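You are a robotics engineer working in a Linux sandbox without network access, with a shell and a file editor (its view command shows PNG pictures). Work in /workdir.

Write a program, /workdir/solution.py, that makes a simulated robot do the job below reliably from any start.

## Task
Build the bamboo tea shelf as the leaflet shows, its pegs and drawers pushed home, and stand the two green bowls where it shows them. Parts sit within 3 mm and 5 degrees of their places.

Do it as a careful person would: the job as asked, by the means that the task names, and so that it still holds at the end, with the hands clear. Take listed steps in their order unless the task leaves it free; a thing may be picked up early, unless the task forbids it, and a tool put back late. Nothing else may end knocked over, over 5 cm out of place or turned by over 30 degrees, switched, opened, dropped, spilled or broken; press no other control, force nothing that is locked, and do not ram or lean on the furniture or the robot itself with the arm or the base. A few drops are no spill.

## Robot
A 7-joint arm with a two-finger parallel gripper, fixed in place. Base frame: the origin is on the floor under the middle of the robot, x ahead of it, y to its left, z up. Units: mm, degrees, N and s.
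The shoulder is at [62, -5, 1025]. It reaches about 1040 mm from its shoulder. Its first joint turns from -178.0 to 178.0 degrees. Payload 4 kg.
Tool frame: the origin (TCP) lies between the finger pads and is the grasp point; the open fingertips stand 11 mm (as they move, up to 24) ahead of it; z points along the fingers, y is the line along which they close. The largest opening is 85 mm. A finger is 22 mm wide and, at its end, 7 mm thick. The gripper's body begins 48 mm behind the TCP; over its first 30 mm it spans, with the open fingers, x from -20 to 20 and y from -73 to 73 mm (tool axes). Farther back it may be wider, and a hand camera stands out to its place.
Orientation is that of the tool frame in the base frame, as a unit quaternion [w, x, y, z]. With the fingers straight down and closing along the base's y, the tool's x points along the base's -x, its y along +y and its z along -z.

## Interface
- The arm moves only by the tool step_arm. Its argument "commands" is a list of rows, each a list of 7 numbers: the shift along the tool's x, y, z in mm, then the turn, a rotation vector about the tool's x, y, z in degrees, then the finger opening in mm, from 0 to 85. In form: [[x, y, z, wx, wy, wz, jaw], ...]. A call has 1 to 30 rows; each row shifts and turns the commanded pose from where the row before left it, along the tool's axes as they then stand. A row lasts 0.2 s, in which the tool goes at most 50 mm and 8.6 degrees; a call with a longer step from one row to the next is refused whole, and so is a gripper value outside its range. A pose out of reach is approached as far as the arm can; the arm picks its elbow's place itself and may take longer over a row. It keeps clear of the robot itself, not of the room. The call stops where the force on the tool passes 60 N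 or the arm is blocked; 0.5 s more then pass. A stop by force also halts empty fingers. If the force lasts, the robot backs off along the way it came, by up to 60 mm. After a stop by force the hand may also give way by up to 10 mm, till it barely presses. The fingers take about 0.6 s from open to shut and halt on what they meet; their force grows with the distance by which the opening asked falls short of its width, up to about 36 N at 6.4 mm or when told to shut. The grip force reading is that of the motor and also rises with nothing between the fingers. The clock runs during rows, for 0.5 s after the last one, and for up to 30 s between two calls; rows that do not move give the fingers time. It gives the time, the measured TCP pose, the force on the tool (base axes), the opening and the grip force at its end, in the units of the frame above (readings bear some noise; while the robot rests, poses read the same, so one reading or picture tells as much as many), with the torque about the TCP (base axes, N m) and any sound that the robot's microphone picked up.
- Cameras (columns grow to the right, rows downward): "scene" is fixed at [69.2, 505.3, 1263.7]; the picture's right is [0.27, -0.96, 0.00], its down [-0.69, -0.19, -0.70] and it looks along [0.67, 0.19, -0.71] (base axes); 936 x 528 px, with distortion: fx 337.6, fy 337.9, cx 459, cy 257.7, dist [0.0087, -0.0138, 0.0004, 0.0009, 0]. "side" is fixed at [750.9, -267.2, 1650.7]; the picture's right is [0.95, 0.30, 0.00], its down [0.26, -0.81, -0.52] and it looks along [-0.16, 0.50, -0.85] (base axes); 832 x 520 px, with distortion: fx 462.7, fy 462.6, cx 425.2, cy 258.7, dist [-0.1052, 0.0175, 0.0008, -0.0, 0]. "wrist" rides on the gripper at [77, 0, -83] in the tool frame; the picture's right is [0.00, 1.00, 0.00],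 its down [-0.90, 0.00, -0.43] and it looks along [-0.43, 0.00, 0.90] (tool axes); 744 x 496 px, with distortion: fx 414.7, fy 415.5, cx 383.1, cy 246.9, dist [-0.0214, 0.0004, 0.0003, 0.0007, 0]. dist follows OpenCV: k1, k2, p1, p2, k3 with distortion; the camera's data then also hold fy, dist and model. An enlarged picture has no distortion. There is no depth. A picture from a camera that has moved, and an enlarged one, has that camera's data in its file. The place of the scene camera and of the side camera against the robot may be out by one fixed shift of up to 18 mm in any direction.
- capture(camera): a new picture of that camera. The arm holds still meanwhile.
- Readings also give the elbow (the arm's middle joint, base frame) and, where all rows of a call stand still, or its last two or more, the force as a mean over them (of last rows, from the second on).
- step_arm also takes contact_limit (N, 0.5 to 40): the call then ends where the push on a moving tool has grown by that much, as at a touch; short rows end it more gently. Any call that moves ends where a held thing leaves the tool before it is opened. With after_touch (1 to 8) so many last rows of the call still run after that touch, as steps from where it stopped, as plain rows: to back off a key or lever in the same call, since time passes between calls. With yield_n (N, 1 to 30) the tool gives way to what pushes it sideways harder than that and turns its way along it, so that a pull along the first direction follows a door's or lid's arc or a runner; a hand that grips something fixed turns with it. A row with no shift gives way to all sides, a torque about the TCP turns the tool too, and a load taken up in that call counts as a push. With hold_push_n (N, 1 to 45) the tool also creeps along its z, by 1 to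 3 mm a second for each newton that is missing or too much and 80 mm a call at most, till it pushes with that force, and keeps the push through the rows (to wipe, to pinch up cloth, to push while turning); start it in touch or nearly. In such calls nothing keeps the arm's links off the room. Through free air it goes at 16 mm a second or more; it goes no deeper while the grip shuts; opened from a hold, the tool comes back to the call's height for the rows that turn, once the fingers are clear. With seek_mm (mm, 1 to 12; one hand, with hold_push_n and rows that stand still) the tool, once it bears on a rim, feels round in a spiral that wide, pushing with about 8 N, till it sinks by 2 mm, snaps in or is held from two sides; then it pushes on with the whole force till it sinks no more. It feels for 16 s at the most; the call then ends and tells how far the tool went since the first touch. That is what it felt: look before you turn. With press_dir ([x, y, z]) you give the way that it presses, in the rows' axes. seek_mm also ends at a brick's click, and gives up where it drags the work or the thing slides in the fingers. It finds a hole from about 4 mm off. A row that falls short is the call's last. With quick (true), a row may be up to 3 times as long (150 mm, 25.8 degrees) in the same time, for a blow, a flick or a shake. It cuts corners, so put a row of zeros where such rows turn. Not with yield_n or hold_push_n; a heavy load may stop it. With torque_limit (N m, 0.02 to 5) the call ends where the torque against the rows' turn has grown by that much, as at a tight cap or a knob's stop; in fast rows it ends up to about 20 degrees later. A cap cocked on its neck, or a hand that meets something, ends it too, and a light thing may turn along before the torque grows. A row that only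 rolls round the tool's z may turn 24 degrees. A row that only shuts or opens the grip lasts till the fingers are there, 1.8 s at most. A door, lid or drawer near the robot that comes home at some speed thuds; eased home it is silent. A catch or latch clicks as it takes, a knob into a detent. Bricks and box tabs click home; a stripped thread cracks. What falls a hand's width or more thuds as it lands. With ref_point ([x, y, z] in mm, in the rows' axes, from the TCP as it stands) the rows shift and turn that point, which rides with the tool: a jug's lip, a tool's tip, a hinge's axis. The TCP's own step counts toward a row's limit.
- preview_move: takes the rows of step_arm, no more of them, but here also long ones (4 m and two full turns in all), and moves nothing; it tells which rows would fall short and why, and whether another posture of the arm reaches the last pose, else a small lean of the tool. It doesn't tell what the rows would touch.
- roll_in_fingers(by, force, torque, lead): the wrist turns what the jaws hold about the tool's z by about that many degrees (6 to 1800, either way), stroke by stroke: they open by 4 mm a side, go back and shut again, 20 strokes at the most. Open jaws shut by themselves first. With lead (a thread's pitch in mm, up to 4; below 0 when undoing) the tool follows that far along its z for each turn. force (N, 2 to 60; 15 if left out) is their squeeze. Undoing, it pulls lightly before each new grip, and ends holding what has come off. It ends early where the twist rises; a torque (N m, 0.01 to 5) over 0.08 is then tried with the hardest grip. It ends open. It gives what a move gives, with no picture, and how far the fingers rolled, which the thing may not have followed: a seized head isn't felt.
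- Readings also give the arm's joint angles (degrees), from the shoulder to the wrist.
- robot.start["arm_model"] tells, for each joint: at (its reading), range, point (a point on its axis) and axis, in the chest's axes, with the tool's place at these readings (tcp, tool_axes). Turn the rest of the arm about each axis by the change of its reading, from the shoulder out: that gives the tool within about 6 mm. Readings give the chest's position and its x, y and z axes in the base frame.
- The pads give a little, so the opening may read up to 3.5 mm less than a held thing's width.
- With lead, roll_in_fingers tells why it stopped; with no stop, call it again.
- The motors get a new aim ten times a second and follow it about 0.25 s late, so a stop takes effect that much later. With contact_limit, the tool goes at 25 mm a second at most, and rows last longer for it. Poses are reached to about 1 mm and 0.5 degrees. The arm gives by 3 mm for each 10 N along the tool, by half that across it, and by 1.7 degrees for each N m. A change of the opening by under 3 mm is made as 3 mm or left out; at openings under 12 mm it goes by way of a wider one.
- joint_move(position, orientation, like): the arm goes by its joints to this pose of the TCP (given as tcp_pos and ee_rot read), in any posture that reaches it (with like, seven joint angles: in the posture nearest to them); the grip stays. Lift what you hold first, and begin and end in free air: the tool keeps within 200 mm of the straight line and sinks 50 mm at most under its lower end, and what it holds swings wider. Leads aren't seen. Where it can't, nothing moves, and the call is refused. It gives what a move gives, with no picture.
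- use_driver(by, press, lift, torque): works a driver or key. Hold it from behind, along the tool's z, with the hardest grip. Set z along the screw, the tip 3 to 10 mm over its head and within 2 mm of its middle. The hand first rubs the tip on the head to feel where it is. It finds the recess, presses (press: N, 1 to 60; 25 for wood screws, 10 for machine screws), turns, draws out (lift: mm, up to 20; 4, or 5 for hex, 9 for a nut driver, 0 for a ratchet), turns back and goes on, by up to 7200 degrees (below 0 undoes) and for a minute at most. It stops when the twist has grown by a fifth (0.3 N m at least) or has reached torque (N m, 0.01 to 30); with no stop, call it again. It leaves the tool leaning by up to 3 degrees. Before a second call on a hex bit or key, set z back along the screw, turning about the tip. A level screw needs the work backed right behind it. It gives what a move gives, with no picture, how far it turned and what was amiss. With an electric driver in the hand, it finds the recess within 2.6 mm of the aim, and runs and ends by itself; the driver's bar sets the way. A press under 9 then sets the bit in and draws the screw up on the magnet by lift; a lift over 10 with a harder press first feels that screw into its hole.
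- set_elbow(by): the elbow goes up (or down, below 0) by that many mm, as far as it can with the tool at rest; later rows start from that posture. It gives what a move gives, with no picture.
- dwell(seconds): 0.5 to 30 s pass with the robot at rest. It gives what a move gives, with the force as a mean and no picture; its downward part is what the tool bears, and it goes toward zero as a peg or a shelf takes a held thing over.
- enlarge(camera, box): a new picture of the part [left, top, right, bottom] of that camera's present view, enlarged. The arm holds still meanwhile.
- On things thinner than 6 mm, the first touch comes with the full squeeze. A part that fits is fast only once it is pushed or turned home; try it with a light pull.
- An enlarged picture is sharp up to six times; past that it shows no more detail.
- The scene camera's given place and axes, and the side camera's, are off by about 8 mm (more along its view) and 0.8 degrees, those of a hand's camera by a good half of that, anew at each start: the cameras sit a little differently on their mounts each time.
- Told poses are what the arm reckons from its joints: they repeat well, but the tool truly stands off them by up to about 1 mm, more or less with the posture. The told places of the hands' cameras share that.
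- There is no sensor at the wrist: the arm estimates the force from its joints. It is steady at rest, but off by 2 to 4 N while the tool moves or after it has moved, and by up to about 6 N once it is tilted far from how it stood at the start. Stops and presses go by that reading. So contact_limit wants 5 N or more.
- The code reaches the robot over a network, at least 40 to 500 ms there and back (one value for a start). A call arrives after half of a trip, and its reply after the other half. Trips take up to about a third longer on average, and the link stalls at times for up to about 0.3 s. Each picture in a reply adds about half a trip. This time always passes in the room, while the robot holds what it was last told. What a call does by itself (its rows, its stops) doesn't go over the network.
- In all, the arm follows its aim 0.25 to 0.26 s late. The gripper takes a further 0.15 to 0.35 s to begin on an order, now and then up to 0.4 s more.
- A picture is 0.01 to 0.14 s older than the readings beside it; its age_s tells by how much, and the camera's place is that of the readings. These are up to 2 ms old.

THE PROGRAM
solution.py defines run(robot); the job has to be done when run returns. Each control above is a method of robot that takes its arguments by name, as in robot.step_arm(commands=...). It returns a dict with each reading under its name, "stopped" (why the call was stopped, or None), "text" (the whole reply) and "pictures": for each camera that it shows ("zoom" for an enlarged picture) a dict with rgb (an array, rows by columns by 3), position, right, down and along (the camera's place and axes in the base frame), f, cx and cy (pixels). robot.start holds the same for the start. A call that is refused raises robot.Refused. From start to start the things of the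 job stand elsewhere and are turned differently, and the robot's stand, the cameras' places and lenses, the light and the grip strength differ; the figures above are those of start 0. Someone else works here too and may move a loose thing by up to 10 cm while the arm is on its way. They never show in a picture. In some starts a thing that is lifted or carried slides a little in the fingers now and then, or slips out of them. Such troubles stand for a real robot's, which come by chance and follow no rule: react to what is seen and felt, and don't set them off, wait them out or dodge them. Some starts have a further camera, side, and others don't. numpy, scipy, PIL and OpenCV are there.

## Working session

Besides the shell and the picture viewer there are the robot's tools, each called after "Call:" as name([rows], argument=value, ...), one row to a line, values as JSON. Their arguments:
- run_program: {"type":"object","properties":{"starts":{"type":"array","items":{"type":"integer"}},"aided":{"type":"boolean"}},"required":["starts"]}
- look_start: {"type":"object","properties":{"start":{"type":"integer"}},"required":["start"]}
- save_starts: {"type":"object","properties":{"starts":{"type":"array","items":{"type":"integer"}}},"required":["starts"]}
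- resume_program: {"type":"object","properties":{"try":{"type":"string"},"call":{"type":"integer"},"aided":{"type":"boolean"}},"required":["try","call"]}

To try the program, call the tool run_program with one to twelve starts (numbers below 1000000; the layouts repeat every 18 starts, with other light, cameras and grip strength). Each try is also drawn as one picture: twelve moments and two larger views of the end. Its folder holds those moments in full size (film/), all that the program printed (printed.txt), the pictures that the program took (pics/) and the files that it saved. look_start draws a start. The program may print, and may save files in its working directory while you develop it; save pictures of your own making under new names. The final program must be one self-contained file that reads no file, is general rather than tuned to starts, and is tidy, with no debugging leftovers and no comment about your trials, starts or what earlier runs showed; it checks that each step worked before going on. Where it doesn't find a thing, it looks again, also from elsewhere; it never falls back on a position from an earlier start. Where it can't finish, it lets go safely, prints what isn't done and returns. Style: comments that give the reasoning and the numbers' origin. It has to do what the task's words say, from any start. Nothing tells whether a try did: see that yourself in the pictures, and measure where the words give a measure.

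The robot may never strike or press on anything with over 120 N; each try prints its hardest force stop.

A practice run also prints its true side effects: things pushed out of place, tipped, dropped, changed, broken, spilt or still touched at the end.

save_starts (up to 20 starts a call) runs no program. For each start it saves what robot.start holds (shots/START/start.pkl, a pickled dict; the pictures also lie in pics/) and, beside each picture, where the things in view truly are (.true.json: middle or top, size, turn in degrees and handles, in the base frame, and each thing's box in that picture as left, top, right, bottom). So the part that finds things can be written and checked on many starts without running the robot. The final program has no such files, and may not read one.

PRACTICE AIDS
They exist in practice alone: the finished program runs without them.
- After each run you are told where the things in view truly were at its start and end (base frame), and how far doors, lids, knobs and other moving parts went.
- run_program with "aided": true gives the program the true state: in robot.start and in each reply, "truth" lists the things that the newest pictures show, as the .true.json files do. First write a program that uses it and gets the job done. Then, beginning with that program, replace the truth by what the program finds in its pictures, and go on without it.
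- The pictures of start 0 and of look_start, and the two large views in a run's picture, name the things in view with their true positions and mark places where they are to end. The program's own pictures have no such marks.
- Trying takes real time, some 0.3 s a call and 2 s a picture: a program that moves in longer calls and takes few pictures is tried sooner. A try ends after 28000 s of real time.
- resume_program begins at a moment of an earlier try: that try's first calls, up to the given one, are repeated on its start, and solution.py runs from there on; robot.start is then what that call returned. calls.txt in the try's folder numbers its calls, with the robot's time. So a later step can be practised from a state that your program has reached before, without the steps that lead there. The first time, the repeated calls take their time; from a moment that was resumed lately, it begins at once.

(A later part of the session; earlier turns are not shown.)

```bash
cd /workdir; cat src/80_build.py
```

```text
# ------------------------------------------------------------------ building

# The slots leave 0.5 mm a side, and the arm scatters by as much, so a tenon may need a few tries. These are
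# the shifts across its thickness and along its width, where chamfers help.
PECKS = [(0, 0), (0.6, 0), (-0.6, 0), (0, 0), (1.1, 0), (-1.1, 0), (0.3, 1), (-0.3, -1), (1.7, 0), (-1.7, 0),
         (0.8, -1.5), (-0.8, 1.5)]
# Likewise up and sideways for a drawer.
PROBES = [(0, 0), (-1, 0), (1, 0), (-2, 0), (-0.5, 1.5), (-0.5, -1.5), (2, 0)]


class Builder(Scout):
    """Takes the parts and builds them in, checking each by the hand's camera."""

    def __init__(self, robot):
        super().__init__(robot)
        self.working = None    # the tool's pose that the present try is about
        self.way_out = None    # the shift that gets the hand out of where it is working
        self.source = None     # where the held part was taken from

    # -------------------------------------------------------------- taking and letting go

    def pick(self, thing, plan):
        """Look at a part from two sides, then take it. False if it lies too differently for the plan."""
        arm, grip = self.arm, plan.grip
        twin = inv(thing.pose) @ plan.start
        tool = self.working = plan.start @ grip.tool
        arm.jaw = 85.0
        views = self.looks([backed(tool, 110) @ shift(*side) for side in ((0, 100), (0, -100), (-70, 0), (70, 0))], 1)
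        close = [arm.close_up(view, thing.shape, thing.pose) for view in views]
        self.travel(backed(tool, 80), [tool])
        views.append(arm.look())
        if not self.check_loose(views, thing.middle, 140):
            self.working = None
            raise Trouble(f"the {thing.kind}, or something next to it, is not where it was")
        self.refit(thing, close + [arm.close_up(views[-1], thing.shape, thing.pose)], 1.5)
        if thing.kind == "bowl":
            # Nothing shows how a bowl is turned about its own axis, so that stays as planned.
            thing.pose = thing.pose @ turn(EZ, difference(thing.pose @ twin, plan.start)[5])
        self.source = thing.pose @ twin
        tool = self.source @ grip.tool
        if min(self.room(tool, grip.opening, thing), self.room(tool, grip.width, thing)) < 0.3:
            return False
        arm.jaw = grip.opening
        arm.glide(backed(tool, 60), backed(tool, 40), rest=1)
        self.way_out = -50 * tool[:3, 2]
        if not arm.move(tool, step=5, contact_limit=8):
            if distance(arm.tool, tool)[0] > 3:
                raise Trouble(f"the fingers met something on the way to the {thing.kind}")
            arm.move(backed(arm.aim, 1))
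        arm.fingers(0)
        if not grip.feels_right(arm.gap):
            arm.fingers(grip.opening)
            thing.lost = True
            raise Trouble(f"the fingers did not close on the {thing.kind}")
        # Closing, the pads centre the part and turn it square with them; it still lies as it did.
        off = difference(arm.tool, tool) * (1, 0, 1, 0, 1, 0)
        self.held, self.grip, self.in_hand = thing, grip, small_pose(off) @ inv(grip.tool)
        self.way_out = 40 * EZ
        # One picture tells little about depth. Now the part's height and tilt are known and the picture
        # tells the rest; later it can only have slid down and tilted.
        self.in_hand = self.fit_held(self.picture_of_held()[1], 1.5, 0.05, 0.1)[1]
        arm.glide(raised(arm.aim, 15), step=4)
        arm.glide(raised(arm.aim, 35), step=12)
        self.way_out = None
        return True

    def picture_of_held(self):
        view = self.arm.look()
        return view, self.arm.close_up(view, self.held.shape, view.tool @ self.in_hand)

    def fit_held(self, view, across, down, tilt):
        """Fit the held part, which between the pads can slide across and down, and tilt about the line along
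        which they close; a round one turns other ways too. Gives the share of edges seen and its pose."""
        sinking = -view.tool[2, :3]
        pads = shift(z=tip_reach(self.grip.width) - 8) @ turn(EY, np.degrees(np.arctan2(sinking[0], sinking[2])))
        shape = Shape.union([(self.held.shape, inv(pads) @ self.in_hand)])
        other = 2 if self.grip.round else 0.4
        T, share, count = fit(shape, view.tool @ pads, [view], [across, 0.5, down, other, tilt, other], self.others(),
                              max(across, down, 2))
        if count < 15:
            # The shelf hides it, so the picture says nothing either way.
            return 0.5, self.in_hand
        return share, inv(view.tool) @ T @ inv(pads) @ self.in_hand if share >= 0.5 else self.in_hand

    def look_holding(self):
        """A picture, from which the part's pose in the fingers is found anew: it may have slid."""
        if not self.grip.feels_right(self.arm.gap):
            raise Trouble(f"the {self.held.kind} is not between the pads as it was")
        view, close = self.picture_of_held()
        share, in_hand = self.fit_held(close, 0.05, 3, 2)
        for reach in (5, 12):
            if share < 0.85:
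                slid = self.fit_held(close, reach, reach, 2 * reach)
                if slid[0] > share + 0.1:
                    share, in_hand = slid
        if share < 0.5:
            raise Trouble(f"the {self.held.kind} does not show in the fingers as it should")
        # The fit of a peg scatters by more than its hole allows, so only a clear slide counts.
        slide = apply(in_hand, self.held.shape.corners) - apply(self.in_hand, self.held.shape.corners)
        if self.held.kind != "peg" or np.linalg.norm(slide, axis=1).max() > 3:
            self.in_hand = in_hand
        return view

    def carrying(self, T):
        """The tool's pose that puts the held part at T."""
        return T @ inv(self.in_hand)

    def let_go(self):
        arm, thing = self.arm, self.held
        thing.pose = arm.tool @ self.in_hand
        arm.fingers(self.grip.opening)
        self.held, self.way_out = None, -50 * arm.aim[:3, 2]
        arm.glide(backed(arm.aim, 25), step=8)
        arm.glide(backed(arm.aim, 55), rest=1)
        self.way_out = None

    def set_down(self, goal):
        """Stand the held part on a free spot."""
        self.working = self.carrying(goal)
        self.travel(raised(self.working, 35), [self.working])
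        self.in_hand = self.fit_held(self.arm.look(), 3, 5, 8)[1]
        self.way_out = 40 * EZ
        self.arm.move(raised(self.carrying(goal), 12), raised(self.carrying(goal), -6), step=3, contact_limit=6)
        self.let_go()

    def at_shelf(self, point):
        x, y, _ = apply(inv(self.plinth.pose), point)
        return abs(x) < 160 and abs(y) < 70

    def fetch(self, step):
        """Take a part for a step, with a grip that lets it be built in."""
        goal = self.plinth.pose @ step.place
        for _ in range(6):
            loose = [t for t in self.things if t.kind == step.kind and t.place is None and not t.lost]
            plans = [(t, *Planner(self, t).plan(goal, step.approach)) for t in loose]
            plans = [p for p in plans if p[1]]
            if not plans:
                raise Trouble(f"no {step.kind} can be taken")
            # One that lies on or against the shelf would be in the way of the others.
            thing, plan, last = min(plans, key=lambda p: p[1].cost - 5 * self.at_shelf(p[0].middle))
            if self.pick(thing, plan):
                if last:
                    # From here on the part's axes are those that it will have in the shelf.
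                    twin = inv(plan.goal) @ goal
                    self.in_hand, self.source = self.in_hand @ twin, self.source @ twin
                    return
                self.set_down(plan.goal)
        raise Trouble(f"no {step.kind} could be taken")

    # -------------------------------------------------------------- putting in

    def home(self, step, views):
        """Where the part has to go, as the pictures show the parts that take it."""
        base = [t for t in self.built() if t.kind in step.base]
        along = 1.7 if step.kind == "peg" else 0.7
        T, _ = self.fit_built(base, views, [along, 0.7, 0.5, 0.05, 0.05, 0.3], 2.5, self.sway)
        return T @ leaning(step.kind, step.place, self.sway)

    def standing(self, close, base):
        """Find the held part's pose in the fingers while it rests level with a pose, which gives its height and tilt."""
        flat = difference(base, close.tool @ self.in_hand) * (1, 1, 0, 0, 0, 1)
        self.in_hand = inv(close.tool) @ base @ small_pose(flat)
        self.in_hand = self.fit_held(close, 2, 0.05, 0.1)[1]

    def retake_peg(self, step):
        """Pictures tell a peg's height and tilt in the fingers less well than its hole asks. So lay it flat on the
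        short board, behind its tenon, and take it anew."""
        arm, tool = self.arm, self.carrying(self.site(step) @ shift(50))
        opening = self.grip.width + 9
        if min(self.room(raised(tool, up), opening) for up in (0, 10, 20)) < 0.3:
            return
        self.travel(raised(tool, 35), [tool])
        self.way_out = 35 * EZ
        arm.glide(raised(tool, 14), step=8)
        arm.move(tool, step=2, rest=1, contact_limit=6)
        arm.fingers(opening)
        arm.fingers(0)
        if not self.grip.feels_right(arm.gap):
            raise Trouble("the fingers did not close on the peg")
        self.standing(self.picture_of_held()[1], self.site(step))
        arm.glide(raised(arm.aim, 35), step=6)
        self.way_out = None

    def place(self, step):
        arm, thing, home = self.arm, self.held, self.site(step)
        self.working = self.carrying(home @ step.out(step.short))
        # From higher up and to the side, the held part does not hide its place.
        base = np.vstack([apply(t.pose, t.shape.points) for t in self.built() if t.kind in step.base])
        base = base[np.argsort(np.linalg.norm(base - home[:3, 3], axis=1))[:400:2]]
        sides = ((0, -60, 75), (0, 40, 75), (0, 0, 75), (0, 110, 195))
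        tools = [shift(*self.plinth.pose[:3, :3] @ side) @ self.carrying(home @ step.hover) for side in sides]
        views = self.looks(sorted(tools, key=lambda T: self.in_sight(T, arm.gap, base) < 0.08), 1, self.look_holding)
        if views:
            self.fit_shelf(views, 6)
        if step.kind == "peg":
            self.retake_peg(step)
        home = self.site(step)
        self.travel(raised(self.carrying(home @ step.hover), 30), [self.carrying(home @ step.out(step.short))])
        self.look_holding()
        self.way_out = 30 * EZ
        if not arm.move(raised(self.carrying(home @ step.hover), 2 * step.level), step=5, rest=1, contact_limit=7):
            raise Trouble(f"the {thing.kind} met something on the way to its place")
        self.way_out = home[:3, :3] @ step.way * -(step.engage - step.short + 12)
        if not {"peg": self.slide_peg, "drawer": self.slide_drawer}.get(step.kind, self.lower_in)(step, views):
            raise Trouble(f"the {thing.kind} does not go in")
        if step.kind == "bowl":
            self.centre_bowl(step)
        thing.place = step.place
        self.let_go()

    def against_home(self, step):
        """The held part's pose in the axes of its home, by a new picture of both."""
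        view = self.look_holding()
        self.fit_shelf([view], 5 if step.level else 1.5)
        return inv(self.home(step, [view])) @ view.tool @ self.in_hand

    def lower_in(self, step, views):
        arm, shape = self.arm, self.held.shape
        for count, nudge in enumerate(PECKS):
            if count % 3 == 0:
                arm.glide(raised(arm.aim, 9 * (count > 0)), rest=1)
                seen = views + [self.look_holding()]
                self.fit_shelf(seen, 2.5)
                home = self.home(step, seen)
            aim = home @ shift(*nudge)
            arm.glide(self.carrying(aim @ step.out(step.engage + 4)), step=4)
            arm.move(self.carrying(aim @ step.out(-3)), step=2, contact_limit=6)
            height = difference(home, arm.tool @ self.in_hand)[2]
            if height < 4.5:
                if step.engage:
                    # 3 mm of the arm's give are about 10 N.
                    arm.move(raised(arm.aim, -3), step=1, rest=1)
                    arm.move(raised(arm.aim, 3), step=1.5, rest=1)
                # A board that rests on a tenon with one end sinks at the fingers all the same.
                if apply(self.against_home(step), shape.corners)[:, 2].max() < shape.hi[2] + 4.5:
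                    return True
                height -= 8
            arm.glide(raised(arm.aim, max(3, step.engage + 4 - height)), step=3)
        return False

    def centre_bowl(self, step):
        """Nothing guides a bowl to its place, so once it stands, it is shifted till a picture shows it there."""
        arm = self.arm
        arm.move(rest=2)
        for _ in range(3):
            view, close = self.picture_of_held()
            home = self.home(step, [view])
            self.standing(close, home)
            miss = home[:3, :2] @ difference(home, view.tool @ self.in_hand)[:2]
            if np.linalg.norm(miss) < 0.8:
                return
            goal = shift(*-miss) @ arm.aim
            arm.move(raised(arm.aim, 2), raised(goal, 2), goal, step=1, rest=1, contact_limit=8)

    def slide_drawer(self, step, views):
        """The shelf would move before the arm feels it, so a picture has to show that the drawer has entered."""
        arm = self.arm
        # One corner goes in first, 3 mm clear of its upright, and is then brought up against that, which
        # leaves the other corner all the play.
        skew = shift(51.5, 28) @ turn(EZ, 5) @ shift(-51.5, -28)
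        for up, aside in PROBES:
            seen = views + [self.look_holding()]
            self.fit_shelf(seen, 3)
            aim = self.home(step, seen) @ shift(-aside, 0, up)
            before, inside = aim @ step.out(step.engage + 5), aim @ step.out(step.engage - 7)
            path = [inside @ shift(-3) @ skew, inside @ shift(1) @ skew, inside @ shift(1), inside]
            arm.move(self.carrying(before @ shift(-3) @ skew), step=2, rest=1, contact_limit=6)
            arm.move(*map(self.carrying, path), step=1.5, twist=1, rest=1, contact_limit=8)
            if -self.against_home(step)[1, 3] < step.engage - 3.5:
                arm.move(self.carrying(aim @ step.out(step.short)), step=2, rest=1, contact_limit=8)
                if -self.against_home(step)[1, 3] < step.engage - 11:
                    return True
            depth = difference(aim @ step.hover, arm.aim @ self.in_hand)[1]
            arm.glide(shift(*aim[:3, 1] * -depth) @ arm.aim, step=3)
            arm.glide(raised(arm.aim, 2), rest=1)
            views = []
        return False

    def wiggle(self, step, aim, first, last):
        """Move the held peg's tip from one depth in the hole to another, circling by a little more than its play:
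        eight rows and 2.5 mm a round, and one more round at the end."""
        depths = np.r_[np.linspace(first, last, 8 * round(abs(last - first) / 2.5) + 1)[1:], [last] * 8]
        angles = np.pi / 4 * np.arange(len(depths))
        offsets = np.r_[np.c_[0 * angles, 0.7 * np.cos(angles), 1.1 * np.sin(angles)], [(0, 0, 0)]]
        path = [aim @ step.out(step.engage - depth) @ shift(*offset) for depth, offset in zip([*depths, last], offsets)]
        self.arm.move(*map(self.carrying, path), rest=1, contact_limit=14)

    def entered(self, step):
        """How deep the held peg's tip is in its hole, by a new picture; it may have taken the upper frame along."""
        view, base = self.arm.look(), [t for t in self.built() if t.kind in step.base]
        fits = [(*self.fit_built(base, [view], [0.5, 0.7, 0.5, 0.05, 0.05, 0.3], 1.5, sway), sway)
                for sway in step.place[0, 0] * np.arange(-2, 12)]
        T, _, sway = max(fits, key=lambda f: f[1])
        return step.engage + difference(T @ leaning(step.kind, step.place, sway), view.tool @ self.in_hand)[0]

    def slide_peg(self, step, views):
        """The least drag takes the upper frame along, and a leaning tenon jams the peg. So the peg circles as it
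        goes in: each time that it comes free, the frame drops back upright, over the peg."""
        arm, deep = self.arm, step.engage - step.short
        for up in (0, 1.2, -1.2):
            seen = views + [self.look_holding()]
            self.fit_shelf(seen, 3)
            # The height is the one at which the peg was taken anew.
            aim = self.home(step, seen)
            aim[2, 3] = self.site(step)[2, 3] + up
            arm.move(self.carrying(aim @ step.out(step.engage + 3)), step=2, rest=1, contact_limit=7)
            # The frame gives by 10 mm before the whole shelf slides, so a picture is due that often.
            for first, last in ((-2, deep - 10), (deep - 10, deep)):
                self.wiggle(step, aim, first, last)
                depth = self.entered(step)
                if depth < 0.6 * last:
                    break
            else:
                return True
            arm.move(self.carrying(aim @ step.out(step.engage - depth)), step=2, contact_limit=14)
            self.wiggle(step, aim, depth, -6)
            arm.glide(raised(arm.aim, 2), rest=1)
            views = []
        return False

    # -------------------------------------------------------------- checking and pushing home

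    def look_at(self, step):
        """Two pictures of a part's place, from in front of the shelf and from two sides."""
        point = apply(step.place, SHAPES[step.kind].middle)
        front = point + (0, -60 - 30 * (step.kind == "drawer"), 0)
        self.arm.jaw = 85.0
        return self.looks([aimed(self.plinth.pose, at, yaw, tilt, way) for way in (130, 190) for at, yaw, tilt in (
            (front, 90, 0), (front, 270, 0), (point, 180, 30), (front, 120, 20), (front, 240, 20), (point, 0, 0))], 2)

    def way_left(self, thing, step, views):
        """How far a part has yet to be pushed; None if it does not show at its place, nor on its way in."""
        home = self.plinth.pose @ step.place
        ways = range(-10 * (step.kind == "peg"), step.engage - 5, 5) if step.level else [0]
        starts = [home @ shift(*(-by * step.way)) for by in ways]
        fits = [fit(thing.shape, T, views, [2, 2, 1, 1.5, 1.5, 2], self.others(thing), 3.5) for T in starts]
        T, share, count = max(fits, key=lambda f: f[1] * f[2] / (f[2] + 10))
        off = difference(home, T)
        left = -off[:3] @ step.way if step.level else 0.0
        askew = np.linalg.norm(off[3:5] if thing.kind == "bowl" else off[3:])
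        # The task allows 3 mm and 5 degrees. What no joint holds is judged more strictly, and what is only
        # part way in has more play.
        allowed = (2.7 if step.engage else 2.3) + 0.08 * abs(left)
        if share < 0.5 or np.linalg.norm(off[:3] + left * step.way) > allowed or askew > 4.5 + 0.2 * abs(left):
            return None
        thing.pose = T
        return left

    def easiest(self, options, *leave_out):
        """Of some (pose, stations) for the tool, the one that is easiest for the arm."""
        costs = self.awkward(np.array([tool for tool, _ in options]))
        costs = [c + self.tight(*option, *leave_out) if c < 6 else np.inf for c, option in zip(costs, options)]
        if not np.isfinite(min(costs)):
            raise Trouble("the hand finds no room to push")
        self.working = options[np.argmin(costs)][0]
        return self.working

    def squeeze_peg(self, step, left):
        """Pinch the peg's head and the tenon together over the shaft. The far finger comes to the tenon first and
        stays there, so the frame bears none of the push, and if it leans, it is set upright."""
        arm, home = self.arm, self.plinth.pose @ step.place
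        # At home the head's end is at -15 and the tenon's far face at 10. Each pad starts 12 mm clear.
        far = 22 + 1.5 * max(self.sway * step.place[0, 0], 0)
        near = max(-27 - max(left, 0), far - 85)
        middle, opening, options = (near + far) / 2, far - near, []
        for yaw, tilt in itertools.product((90, 270), (0, 10, -10, 20, -20)):
            # The fingertips stay 2.5 mm over the shaft.
            tips = shift(middle, 0, 10.5 + 4 * np.sin(np.radians(abs(tilt)))) @ turn(EZ, yaw) @ turn(EY, tilt) @ DOWN
            tool = home @ backed(tips, tip_reach(opening))
            options.append((tool, [(backed(tool, way), opening) for way in (0, 40)]))
        tool = self.easiest(options, *[t for t in self.built() if t.kind == "peg"])
        arm.jaw = opening
        self.travel(backed(tool, 40), [tool])
        self.way_out = -40 * tool[:3, 2]
        if not arm.move(tool, step=3, contact_limit=6):
            raise Trouble("the fingers met something on the way to the peg")
        pads = [(near, x) for x in np.linspace(far, 10, 3)[1:]]
        pads += [(x, 10) for x in np.linspace(near, -15, int((-15 - near) / 4) + 1)[1:]]
        for a, b in pads:
            # The fingertips reach further as they close, so the hand backs off by as much.
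            arm.jaw = b - a
            arm.move(shift(*home[:3, 0] * ((a + b) / 2 - middle)) @ backed(tool, tip_reach(b - a) - tip_reach(opening)), rest=1)
        arm.fingers(0)
        arm.fingers(max(arm.gap, 25) + 12)
        arm.glide(backed(arm.aim, 45), step=10)
        self.way_out = None

    def push_drawer(self, drawer, step, left, further):
        """Push the knob with the shut fingers, to where it is when the drawer's front is flush."""
        arm, home = self.arm, self.plinth.pose @ step.place
        options = []
        for tilt, roll in itertools.product(range(10, 60, 10), (0, 90, 180, 270)):
            tool = turn(EX, tilt) @ turn(EZ, roll) @ DOWN
            points = apply(tool, hand_points(0))
            lowest = points[:, 2].min()
            front = points[(np.abs(points[:, 0]) < 7) & (points[:, 2] < lowest + 14)]
            lead = front[front[:, 1].argmax()]
            tool = home @ shift(0, further - 45 - lead[1], 21 - lead[2]) @ tool
            start = shift(*home[:3, 1] * -(left + further + 8)) @ tool
            options.append((tool, [(tool, 0), (start, 0), (raised(start, 50), 0)]))
        tool = self.easiest(options, drawer)
        start = shift(*home[:3, 1] * -(left + further + 8)) @ tool
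        arm.jaw = 0.0
        self.travel(raised(start, 50), [start, tool])
        self.way_out = home[:3, :3] @ (0, -25, 25)
        if not arm.move(start, step=5, contact_limit=7):
            raise Trouble("the fingers met something on the way to the drawer")
        arm.move(tool, step=2, rest=1, contact_limit=10)
        arm.glide(shift(*home[:3, 1] * -25) @ arm.aim, step=6)
        arm.glide(raised(arm.aim, 50))
        self.way_out = None

    def settle(self, thing, step):
        """See that a part is at its place, and push a peg or a drawer till it is home."""
        for pushes in range(5):
            left = self.way_left(thing, step, self.register([self.arm.look()], 5)) if step.engage and not step.level else None
            if left is None:
                left = self.way_left(thing, step, self.register(self.look_at(step), 5))
            if left is None:
                thing.place = None
                raise Trouble(f"the {thing.kind} is not at its place")
            if not step.level or (-1.9 < left < 1.2 and pushes):
                return
            if thing.kind == "peg":
                self.squeeze_peg(step, left)
            else:
                # The plinth's back rail stops a drawer 1 mm past flush.
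                self.push_drawer(thing, step, left, 1.0 + 0.7 * pushes)
        raise Trouble(f"the {thing.kind} does not go home")
```

```bash
cd /workdir; cat src/50_arm.py src/90_main.py
```

```text
# ------------------------------------------------------------------ the arm

class Trouble(Exception):
    """A step did not work out; the caller looks again and retries, or gives up."""


class OutOfReach(Trouble):
    """The hand cannot get to a pose; it still stands in free air."""


class Kinematics:
    """The arm's geometry, as the robot tells it, to judge what is in reach and in which posture."""

    def __init__(self, start):
        model = start["arm_model"]
        chest = pose(np.array(start["chest axes"]).T, start["chest position"])
        self.rest = np.array(model["at"])
        self.limits = np.array(model["range"])
        self.points = apply(chest, model["point"])
        self.axes = unit(np.array(model["axis"]) @ chest[:3, :3].T)
        self.tool = chest @ pose(Rotation.from_matrix(np.array(model["tool_axes"]).T).as_matrix(), model["tcp"])
        self.shoulder = self.points[1]
        self.hand = np.linalg.norm(self.tool[:3, 3] - self.points[5])
        bent = np.zeros((2, 7))
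        bent[:, 3] = self.limits[3, ::-1]
        self.folded, self.stretched = np.linalg.norm(self.forward(bent)[1][:, 5] - self.shoulder, axis=1)

    def forward(self, joints):
        """Tool poses, and the joints' points and axes, for rows of joint angles."""
        joints = np.atleast_2d(joints)
        T = np.tile(np.eye(4), (len(joints), 1, 1))
        points, axes = [], []
        for point, axis, angle in zip(self.points, self.axes, np.radians(joints - self.rest).T):
            points.append(T[:, :3, :3] @ point + T[:, :3, 3])
            axes.append(T[:, :3, :3] @ axis)
            K = np.cross(np.eye(3), axis)
            link = np.tile(np.eye(4), (len(joints), 1, 1))
            link[:, :3, :3] += np.sin(angle)[:, None, None] * K + (1 - np.cos(angle))[:, None, None] * (K @ K)
            link[:, :3, 3] = point - link[:, :3, :3] @ point
            T = T @ link
        return T @ self.tool, np.stack(points, 1), np.stack(axes, 1)

    def _descend(self, q, goals, rounds):
        """Damped least squares; the spare joint holds the elbow up and the joints off their ends."""
        low, high = self.limits.T
        for _ in range(rounds):
            T, points, axes = self.forward(q)
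            twist = Rotation.from_matrix(goals[:, :3, :3] @ T[:, :3, :3].transpose(0, 2, 1)).as_rotvec()
            miss = np.c_[(goals[:, :3, 3] - T[:, :3, 3]) / 300, twist]
            J = np.concatenate([np.cross(axes, T[:, None, :3, 3] - points) / 300, axes], 2).transpose(0, 2, 1)
            room = np.minimum(q - low, high - q)
            wish = np.radians(0.3 * np.clip(22 - room, 0, None) * np.sign(low + high - 2 * q))
            wish[:, 2] -= 0.03 * np.radians(q[:, 2])
            rest = miss - np.einsum("nij,nj->ni", J, wish)
            gain = np.linalg.solve(J @ J.transpose(0, 2, 1) + 0.002 * np.eye(6), rest[..., None])[..., 0]
            step = np.degrees(wish + np.einsum("nij,ni->nj", J, gain))
            step *= 20 / np.maximum(np.abs(step).max(1, keepdims=True), 20)
            q = np.clip(q + step, low, high)
        return q, np.linalg.norm(miss, axis=1) < 0.012

    def strain(self, q, reached):
        """0 for an easy posture, more near a joint's end or with the elbow low, infinite if unfit."""
        low, high = self.limits.T
        room = np.minimum(q - low, high - q)
        room[:, 3] = np.minimum(q[:, 3] - low[3] - 8, 2 * (high[3] - q[:, 3]))
        elbow = self.forward(q)[1][:, 3, 2] - self.shoulder[2]
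        cost = np.sum((np.clip(25 - room, 0, None) / 15) ** 2, 1) + (q[:, 2] / 60) ** 2 + np.clip(150 - elbow, 0, None) / 200
        # The mast stands behind the shoulder, so the upper arm must not lean far back.
        cost += (np.clip(-q[:, 1], 0, None) / 8) ** 2
        sound = reached & (room.min(1) > 2) & (elbow > 10) & (np.abs(q[:, 2]) < 85) & (q[:, 1] > -14)
        return np.where(sound, cost, np.inf)

    def guess(self, tools):
        """A quick stand-in for the strain of many tool poses, from where they put the wrist."""
        wrist = tools[:, :3, 3] - self.hand * tools[:, :3, 2] - self.shoulder
        span = np.linalg.norm(wrist, axis=1)
        room = np.minimum(span - self.folded, self.stretched - span)
        # The last joint ends where the camera is on the robot's side of the hand.
        inward = np.abs(wrap(heading(tools[:, :3, 0].T) - heading(-wrist.T)))
        cost = (np.clip(70 - room, 0, None) / 45) ** 2 + (np.clip(40 - inward, 0, None) / 35) ** 2
        return np.where(room > 15, cost, np.inf)

    def rise(self, T, level):
        """Tool poses from T up to a level. Near full stretch the hand has to come closer as it rises."""
        wrist = backed(T, self.hand)[:3, 3] - self.shoulder
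        span, poses = max(self.stretched - 30, np.linalg.norm(wrist)), []
        for height in np.linspace(0, max(0, level - T[2, 3]), 3)[1:]:
            over = np.linalg.norm(wrist[:2]) - np.sqrt(max(span ** 2 - (wrist[2] + height) ** 2, 0))
            poses.append(shift(*(-max(over, 0) * unit(wrist[:2])), height) @ T)
        return poses

    def solve(self, goals):
        """The easiest posture for each tool pose, and its strain."""
        goals = np.asarray(goals).reshape(-1, 4, 4)
        azimuth = heading((goals[:, :3, 3] - 300 * goals[:, :3, 2] - self.shoulder).T)
        roll = wrap(heading(goals[:, :3, 0].T) - azimuth)
        seeds = []
        for swivel, wrist, extra in ((0, 55, 0), (0, -20, 0), (40, 55, 0), (-40, 55, 0), (0, 55, 360)):
            seed = np.tile([0.0, 35, swivel, 90, 0, wrist, 0], (len(goals), 1))
            seed[:, 0], seed[:, 6] = azimuth + 0.5 * swivel, np.clip(roll - extra * np.sign(roll), -170, 170)
            seeds.append(seed)
        q, reached = self._descend(np.vstack(seeds), np.tile(goals, (len(seeds), 1, 1)), 40)
        cost = self.strain(q, reached).reshape(len(seeds), -1)
        best, each = cost.argmin(0), np.arange(len(goals))
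        return q.reshape(len(seeds), -1, 7)[best, each], cost[best, each]

    def follow(self, q, goals):
        """The postures that grow out of q for nearby tool poses, and their strain."""
        q, reached = self._descend(np.array(q, float).reshape(-1, 7), np.asarray(goals).reshape(-1, 4, 4), 20)
        return q, self.strain(q, reached)


class Arm:
    """Moves and readings. The rows of step_arm count from the commanded pose, so that is kept here."""

    def __init__(self, robot):
        self.robot, self.kinematics, self.lens = robot, Kinematics(robot.start), Lens()
        self._read(robot.start)
        self.aim, self.trust, self.jaw = self.tool.copy(), 1, 85.0

    def _read(self, reply):
        w, x, y, z = reply["ee_rot"]
        self.tool = pose(Rotation.from_quat([x, y, z, w]).as_matrix(), reply["tcp_pos"])
        self.force = np.array(reply["contact_force"])
        self.gap, self.joints = reply["finger_gap"], np.array(reply["joint angles"])
        self.stopped, self.text = reply["stopped"], reply["text"]

    def _rows(self, path, step, twist):
        rows, here = [], self.aim
        for goal in path:
            way, spin = goal[:3, 3] - here[:3, 3], rotvec(inv(here) @ goal)
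            n = int(max(np.ceil(np.linalg.norm(way) / step - 1e-6), np.ceil(np.linalg.norm(spin) / twist - 1e-6)))
            for _ in range(n):
                row = np.r_[here[:3, :3].T @ way / n, spin / n]
                rows.append([float(v) for v in row] + [float(self.jaw)])
                here = here @ small_pose(row)
        return rows

    def move(self, *path, step=30.0, twist=7.0, rest=0, **options):
        """Go straight through the poses. True if it got there, False after a touch or a stop."""
        rows = self._rows(path, step, twist) + [[0.0] * 6 + [float(self.jaw)]] * rest
        for first in range(0, len(rows), 30):
            line = [self.aim]
            for row in rows[first:first + 30]:
                line.append(line[-1] @ small_pose(np.array(row[:6])))
            self._read(self.robot.step_arm(commands=rows[first:first + 30], **options))
            if self.stopped:
                self._after_stop(line)
                if "left the tool" in self.stopped:
                    raise Trouble("the part left the fingers")
                return False
            self.aim = line[-1]
            # A pose is reached to 1 mm and 0.5 degrees, and the arm gives 3 mm for each 10 N, which it may
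            # read 4 N low; more is a shortfall.
            off, askew = distance(self.aim, self.tool)
            load = np.linalg.norm(self.force)
            if off > 2.5 + 0.6 * load or askew > 1.5 + 0.2 * load:
                self.aim, self.trust = self.tool.copy(), 1
                return False
        return True

    def _after_stop(self, line):
        """After a touch the command lies on the rows' line where the tool got to; else at the tool."""
        here, self.aim, nearest = self.tool[:3, 3], self.tool.copy(), 3.0
        for a, b in zip(line, line[1:]) if "row's line" in self.stopped else ():
            way = b[:3, 3] - a[:3, 3]
            at = a[:3, 3] + way * np.clip((here - a[:3, 3]) @ way / max(way @ way, 1e-9), 0, 1)
            if np.linalg.norm(at - here) < nearest:
                self.aim, nearest = pose(a[:3, :3], at), np.linalg.norm(at - here)
        if nearest == 3.0:
            self.trust = 1

    def glide(self, *path, **options):
        """A move through free air, which has to arrive."""
        arrived = self.move(*path, **options)
        if not arrived and not self.stopped and distance(self.tool, path[-1])[0] < 10:
            # The command was not quite where it was thought to be; by now that is set right.
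            arrived = self.move(path[-1], step=5, rest=1)
        if not arrived:
            raise Trouble("the arm did not get where it should: " + (self.stopped or "out of reach"))
        # The tool scatters about its command, so the mean of the misses tells where the command is.
        self.trust = min(self.trust + 1, 8)
        self.aim = self.aim @ small_pose(difference(self.aim, self.tool) / self.trust)

    def fingers(self, opening):
        self.jaw = float(np.clip(opening, 0, 85))
        self._read(self.robot.step_arm(commands=[[0.0] * 6 + [self.jaw]]))

    def reaches(self, *path):
        """Whether the robot itself expects to get through the poses from where it stands."""
        rows = self._rows(path, 1000, 90)
        return not rows or "fall short" not in self.robot.preview_move(commands=rows[:30])["text"]

    def swing(self, goal, joints):
        """Go by the joints to a pose, in the given posture."""
        x, y, z, w = (float(v) for v in Rotation.from_matrix(goal[:3, :3]).as_quat())
        try:
            self._read(self.robot.joint_move(position=[float(v) for v in goal[:3, 3]], orientation=[w, x, y, z],
                                             like=[float(v) for v in joints]))
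        except self.robot.Refused as refusal:
            raise OutOfReach(f"the arm found no way: {refusal}") from None
        arrived = not self.stopped and distance(goal, self.tool)[0] < 4
        self.aim, self.trust = (goal if arrived else self.tool).copy(), 1
        if not arrived:
            raise Trouble("the arm did not get where it should: " + (self.stopped or "out of reach"))

    def look(self, box=None):
        """A picture from the hand, or an enlarged part of it."""
        if box is None:
            picture = self.robot.capture(camera="wrist")["pictures"]["wrist"]
        else:
            picture = self.robot.enlarge(camera="wrist", box=[int(v) for v in box])["pictures"]["zoom"]
        view = View(picture, self.lens, gap=self.gap)
        # The camera's axes are told to more places than the tool's, so the tool is reckoned from them.
        view.tool = view.told @ inv(CAMERA_IN_TOOL)
        return view

    def close_up(self, view, shape, T):
        """The picture itself for a large part; for a peg, its surroundings three times enlarged."""
        if shape.radius > 30:
            return view
        half = np.array([view.width, view.height]) / 6
        middle = np.clip(view.project(apply(T, shape.middle)), half, 5 * half - 1)
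        return self.look(np.r_[middle - half, middle + half])



# ------------------------------------------------------------------ the whole job

class Job(Builder):
    """Goes through the leaflet's steps; after any trouble it gets clear, looks again and goes on from there."""

    def __init__(self, robot):
        super().__init__(robot)
        self.done = []
        self.bound_for = None  # the step that the held part was taken for

    def part_at(self, step):
        return next((t for t in self.things if t.place is step.place), None)

    def do(self, step):
        if self.part_at(step) is None:
            fresh = self.held is None
            if fresh:
                self.bound_for = None
                self.fetch(step)
            # After a trouble there is one more try with the same grip.
            self.bound_for = step if fresh else None
            self.place(step)
        self.settle(self.part_at(step), step)
        self.done.append(step)
        self.working = None

    def put_away(self):
        """Set the held part down where the present grip allows: back where it came from, or on a free spot."""
        planner = Planner(self, self.held)
        goals = [self.source] + [T for rest in RESTS.get(self.held.kind, [SAME]) for T in planner.stages(rest)]
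        tools = np.array([self.carrying(T) for T in goals])
        costs = self.awkward(tools)
        costs[0] += 3 if self.at_shelf(self.source[:3, 3]) else -1
        for i in np.argsort(costs)[:40]:
            stations = [(backed(tools[i], way), self.grip.opening) for way in (0, 40)]
            if np.isfinite(costs[i] + self.tight(tools[i], stations)):
                with contextlib.suppress(OutOfReach):
                    return self.set_down(goals[i])
        # With no such spot, it is lowered as it hangs, over where it came from, till it touches.
        hanging = self.arm.aim @ self.in_hand
        goal = shift(*(apply(self.source, self.held.shape.middle) - apply(hanging, self.held.shape.middle))) @ hanging
        lowest = min(apply(goal, self.held.shape.corners)[:, 2].min(), apply(self.carrying(goal), hand_points(85))[:, 2].min())
        self.set_down(raised(goal, self.table + 4 - lowest))

    def still_held(self):
        """Whether the part is still in the fingers; if it has swung round there, its pose is found anew."""
        if self.arm.gap < 1.5:
            return False
        view, was = self.arm.look(), self.in_hand
        fits = [self.fit_held(view, 0.05, 3, 2)]
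        pads = shift(z=tip_reach(self.arm.gap) - 8)
        for angle in (0, -15, 15, -30, 30, -45, 45, -60, 60, -75, 75, -90, 90):
            self.in_hand = pads @ turn(EY, angle) @ inv(pads) @ was
            fits.append(self.fit_held(view, 10, 10, 10))
        share, self.in_hand = max(fits, key=lambda f: f[0] + 0.1 * (f is fits[0]))
        if share < 0.5:
            self.in_hand, self.bound_for = was, None
        return True

    def get_clear(self, trouble):
        """Take the hand out of where it was working, and see whether it still holds its part."""
        print(f"Trouble: {trouble}.")
        arm, thing = self.arm, self.held
        if self.working is not None:
            self.failed.append(self.working)
        if thing:
            thing.pose = arm.tool @ self.in_hand
        elif arm.jaw == 0 and arm.gap > 3:
            arm.fingers(arm.gap + 12)
        # The part may leave the fingers on the way; the hand goes on all the same.
        with contextlib.suppress(Trouble):
            if self.way_out is not None:
                arm.move(shift(*self.way_out) @ arm.aim, step=4, rest=1)
        with contextlib.suppress(Trouble):
            arm.move(*arm.kinematics.rise(arm.aim, arm.aim[2, 3] + 30), step=6, rest=3)
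        self.working = self.way_out = None
        if thing and not self.still_held():
            print(f"The {thing.kind} has slipped out of the fingers.")
            thing.lost, self.held = True, None

    def inspect(self):
        """Look the shelf over: which steps want a closer look, where lost parts are, and whether a loose
        part sits at a place that is still free."""
        views = self.find_shelf()
        for step in list(self.done):
            # A part that others are built on is held by them.
            if not any(step.kind in s.base and self.part_at(s) for s in STEPS):
                left = self.way_left(self.part_at(step), step, views)
                if left is None or not -2.3 < left < 1.6:
                    self.done.remove(step)
        self.check_loose(views, self.plinth.middle, 200)
        self.adopt(views)
        self.search()
        self.adopt(views)

    def adopt(self, views):
        """A part that slipped just over its place may have dropped in."""
        for step, thing in itertools.product(STEPS, self.things):
            if thing.kind == step.kind and thing.place is None and self.part_at(step) is None:
                away = thing.middle - apply(self.plinth.pose @ step.place, thing.shape.middle)
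                if np.linalg.norm(away) < (60 if thing.lost else 5 + step.level * step.engage):
                    if self.way_left(thing, step, views) is not None:
                        thing.place, thing.lost = step.place, False

    def work(self):
        """Build till every step is done and a last look has found all at their places, or a step keeps failing."""
        setbacks, checked = collections.Counter(), True
        while max(setbacks.values(), default=0) < 10:
            step = next((s for s in STEPS if s not in self.done), None)
            try:
                if self.held and self.bound_for is not step:
                    self.put_away()
                elif not self.held and not checked:
                    before = set(self.done)
                    self.inspect()
                    setbacks.update(before - set(self.done))
                    checked = True
                elif step is None:
                    return
                else:
                    self.do(step)
                    checked = len(self.done) < len(STEPS)
            except Trouble as trouble:
                self.get_clear(trouble)
                setbacks[step] += 1
                checked = False

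    def finish(self):
        """Let go of anything held, and take the hand up and away from the shelf."""
        for _ in range(3):
            try:
                if self.held:
                    self.put_away()
                self.arm.jaw = 85.0
                self.arm.move(*self.arm.kinematics.rise(self.arm.aim, self.arm.aim[2, 3] + 60), rest=1)
                return
            except Trouble as trouble:
                self.get_clear(trouble)


def run(robot):
    job = Job(robot)
    for _ in range(3):
        try:
            job.survey()
        except Trouble as trouble:
            job.get_clear(trouble)
        else:
            job.work()
            break
    job.finish()
    missing = [step.kind for step in STEPS if step not in job.done]
    print("Not done: " + ", ".join(missing) + "." if missing else "The tea shelf is built and the bowls stand on it.")
```

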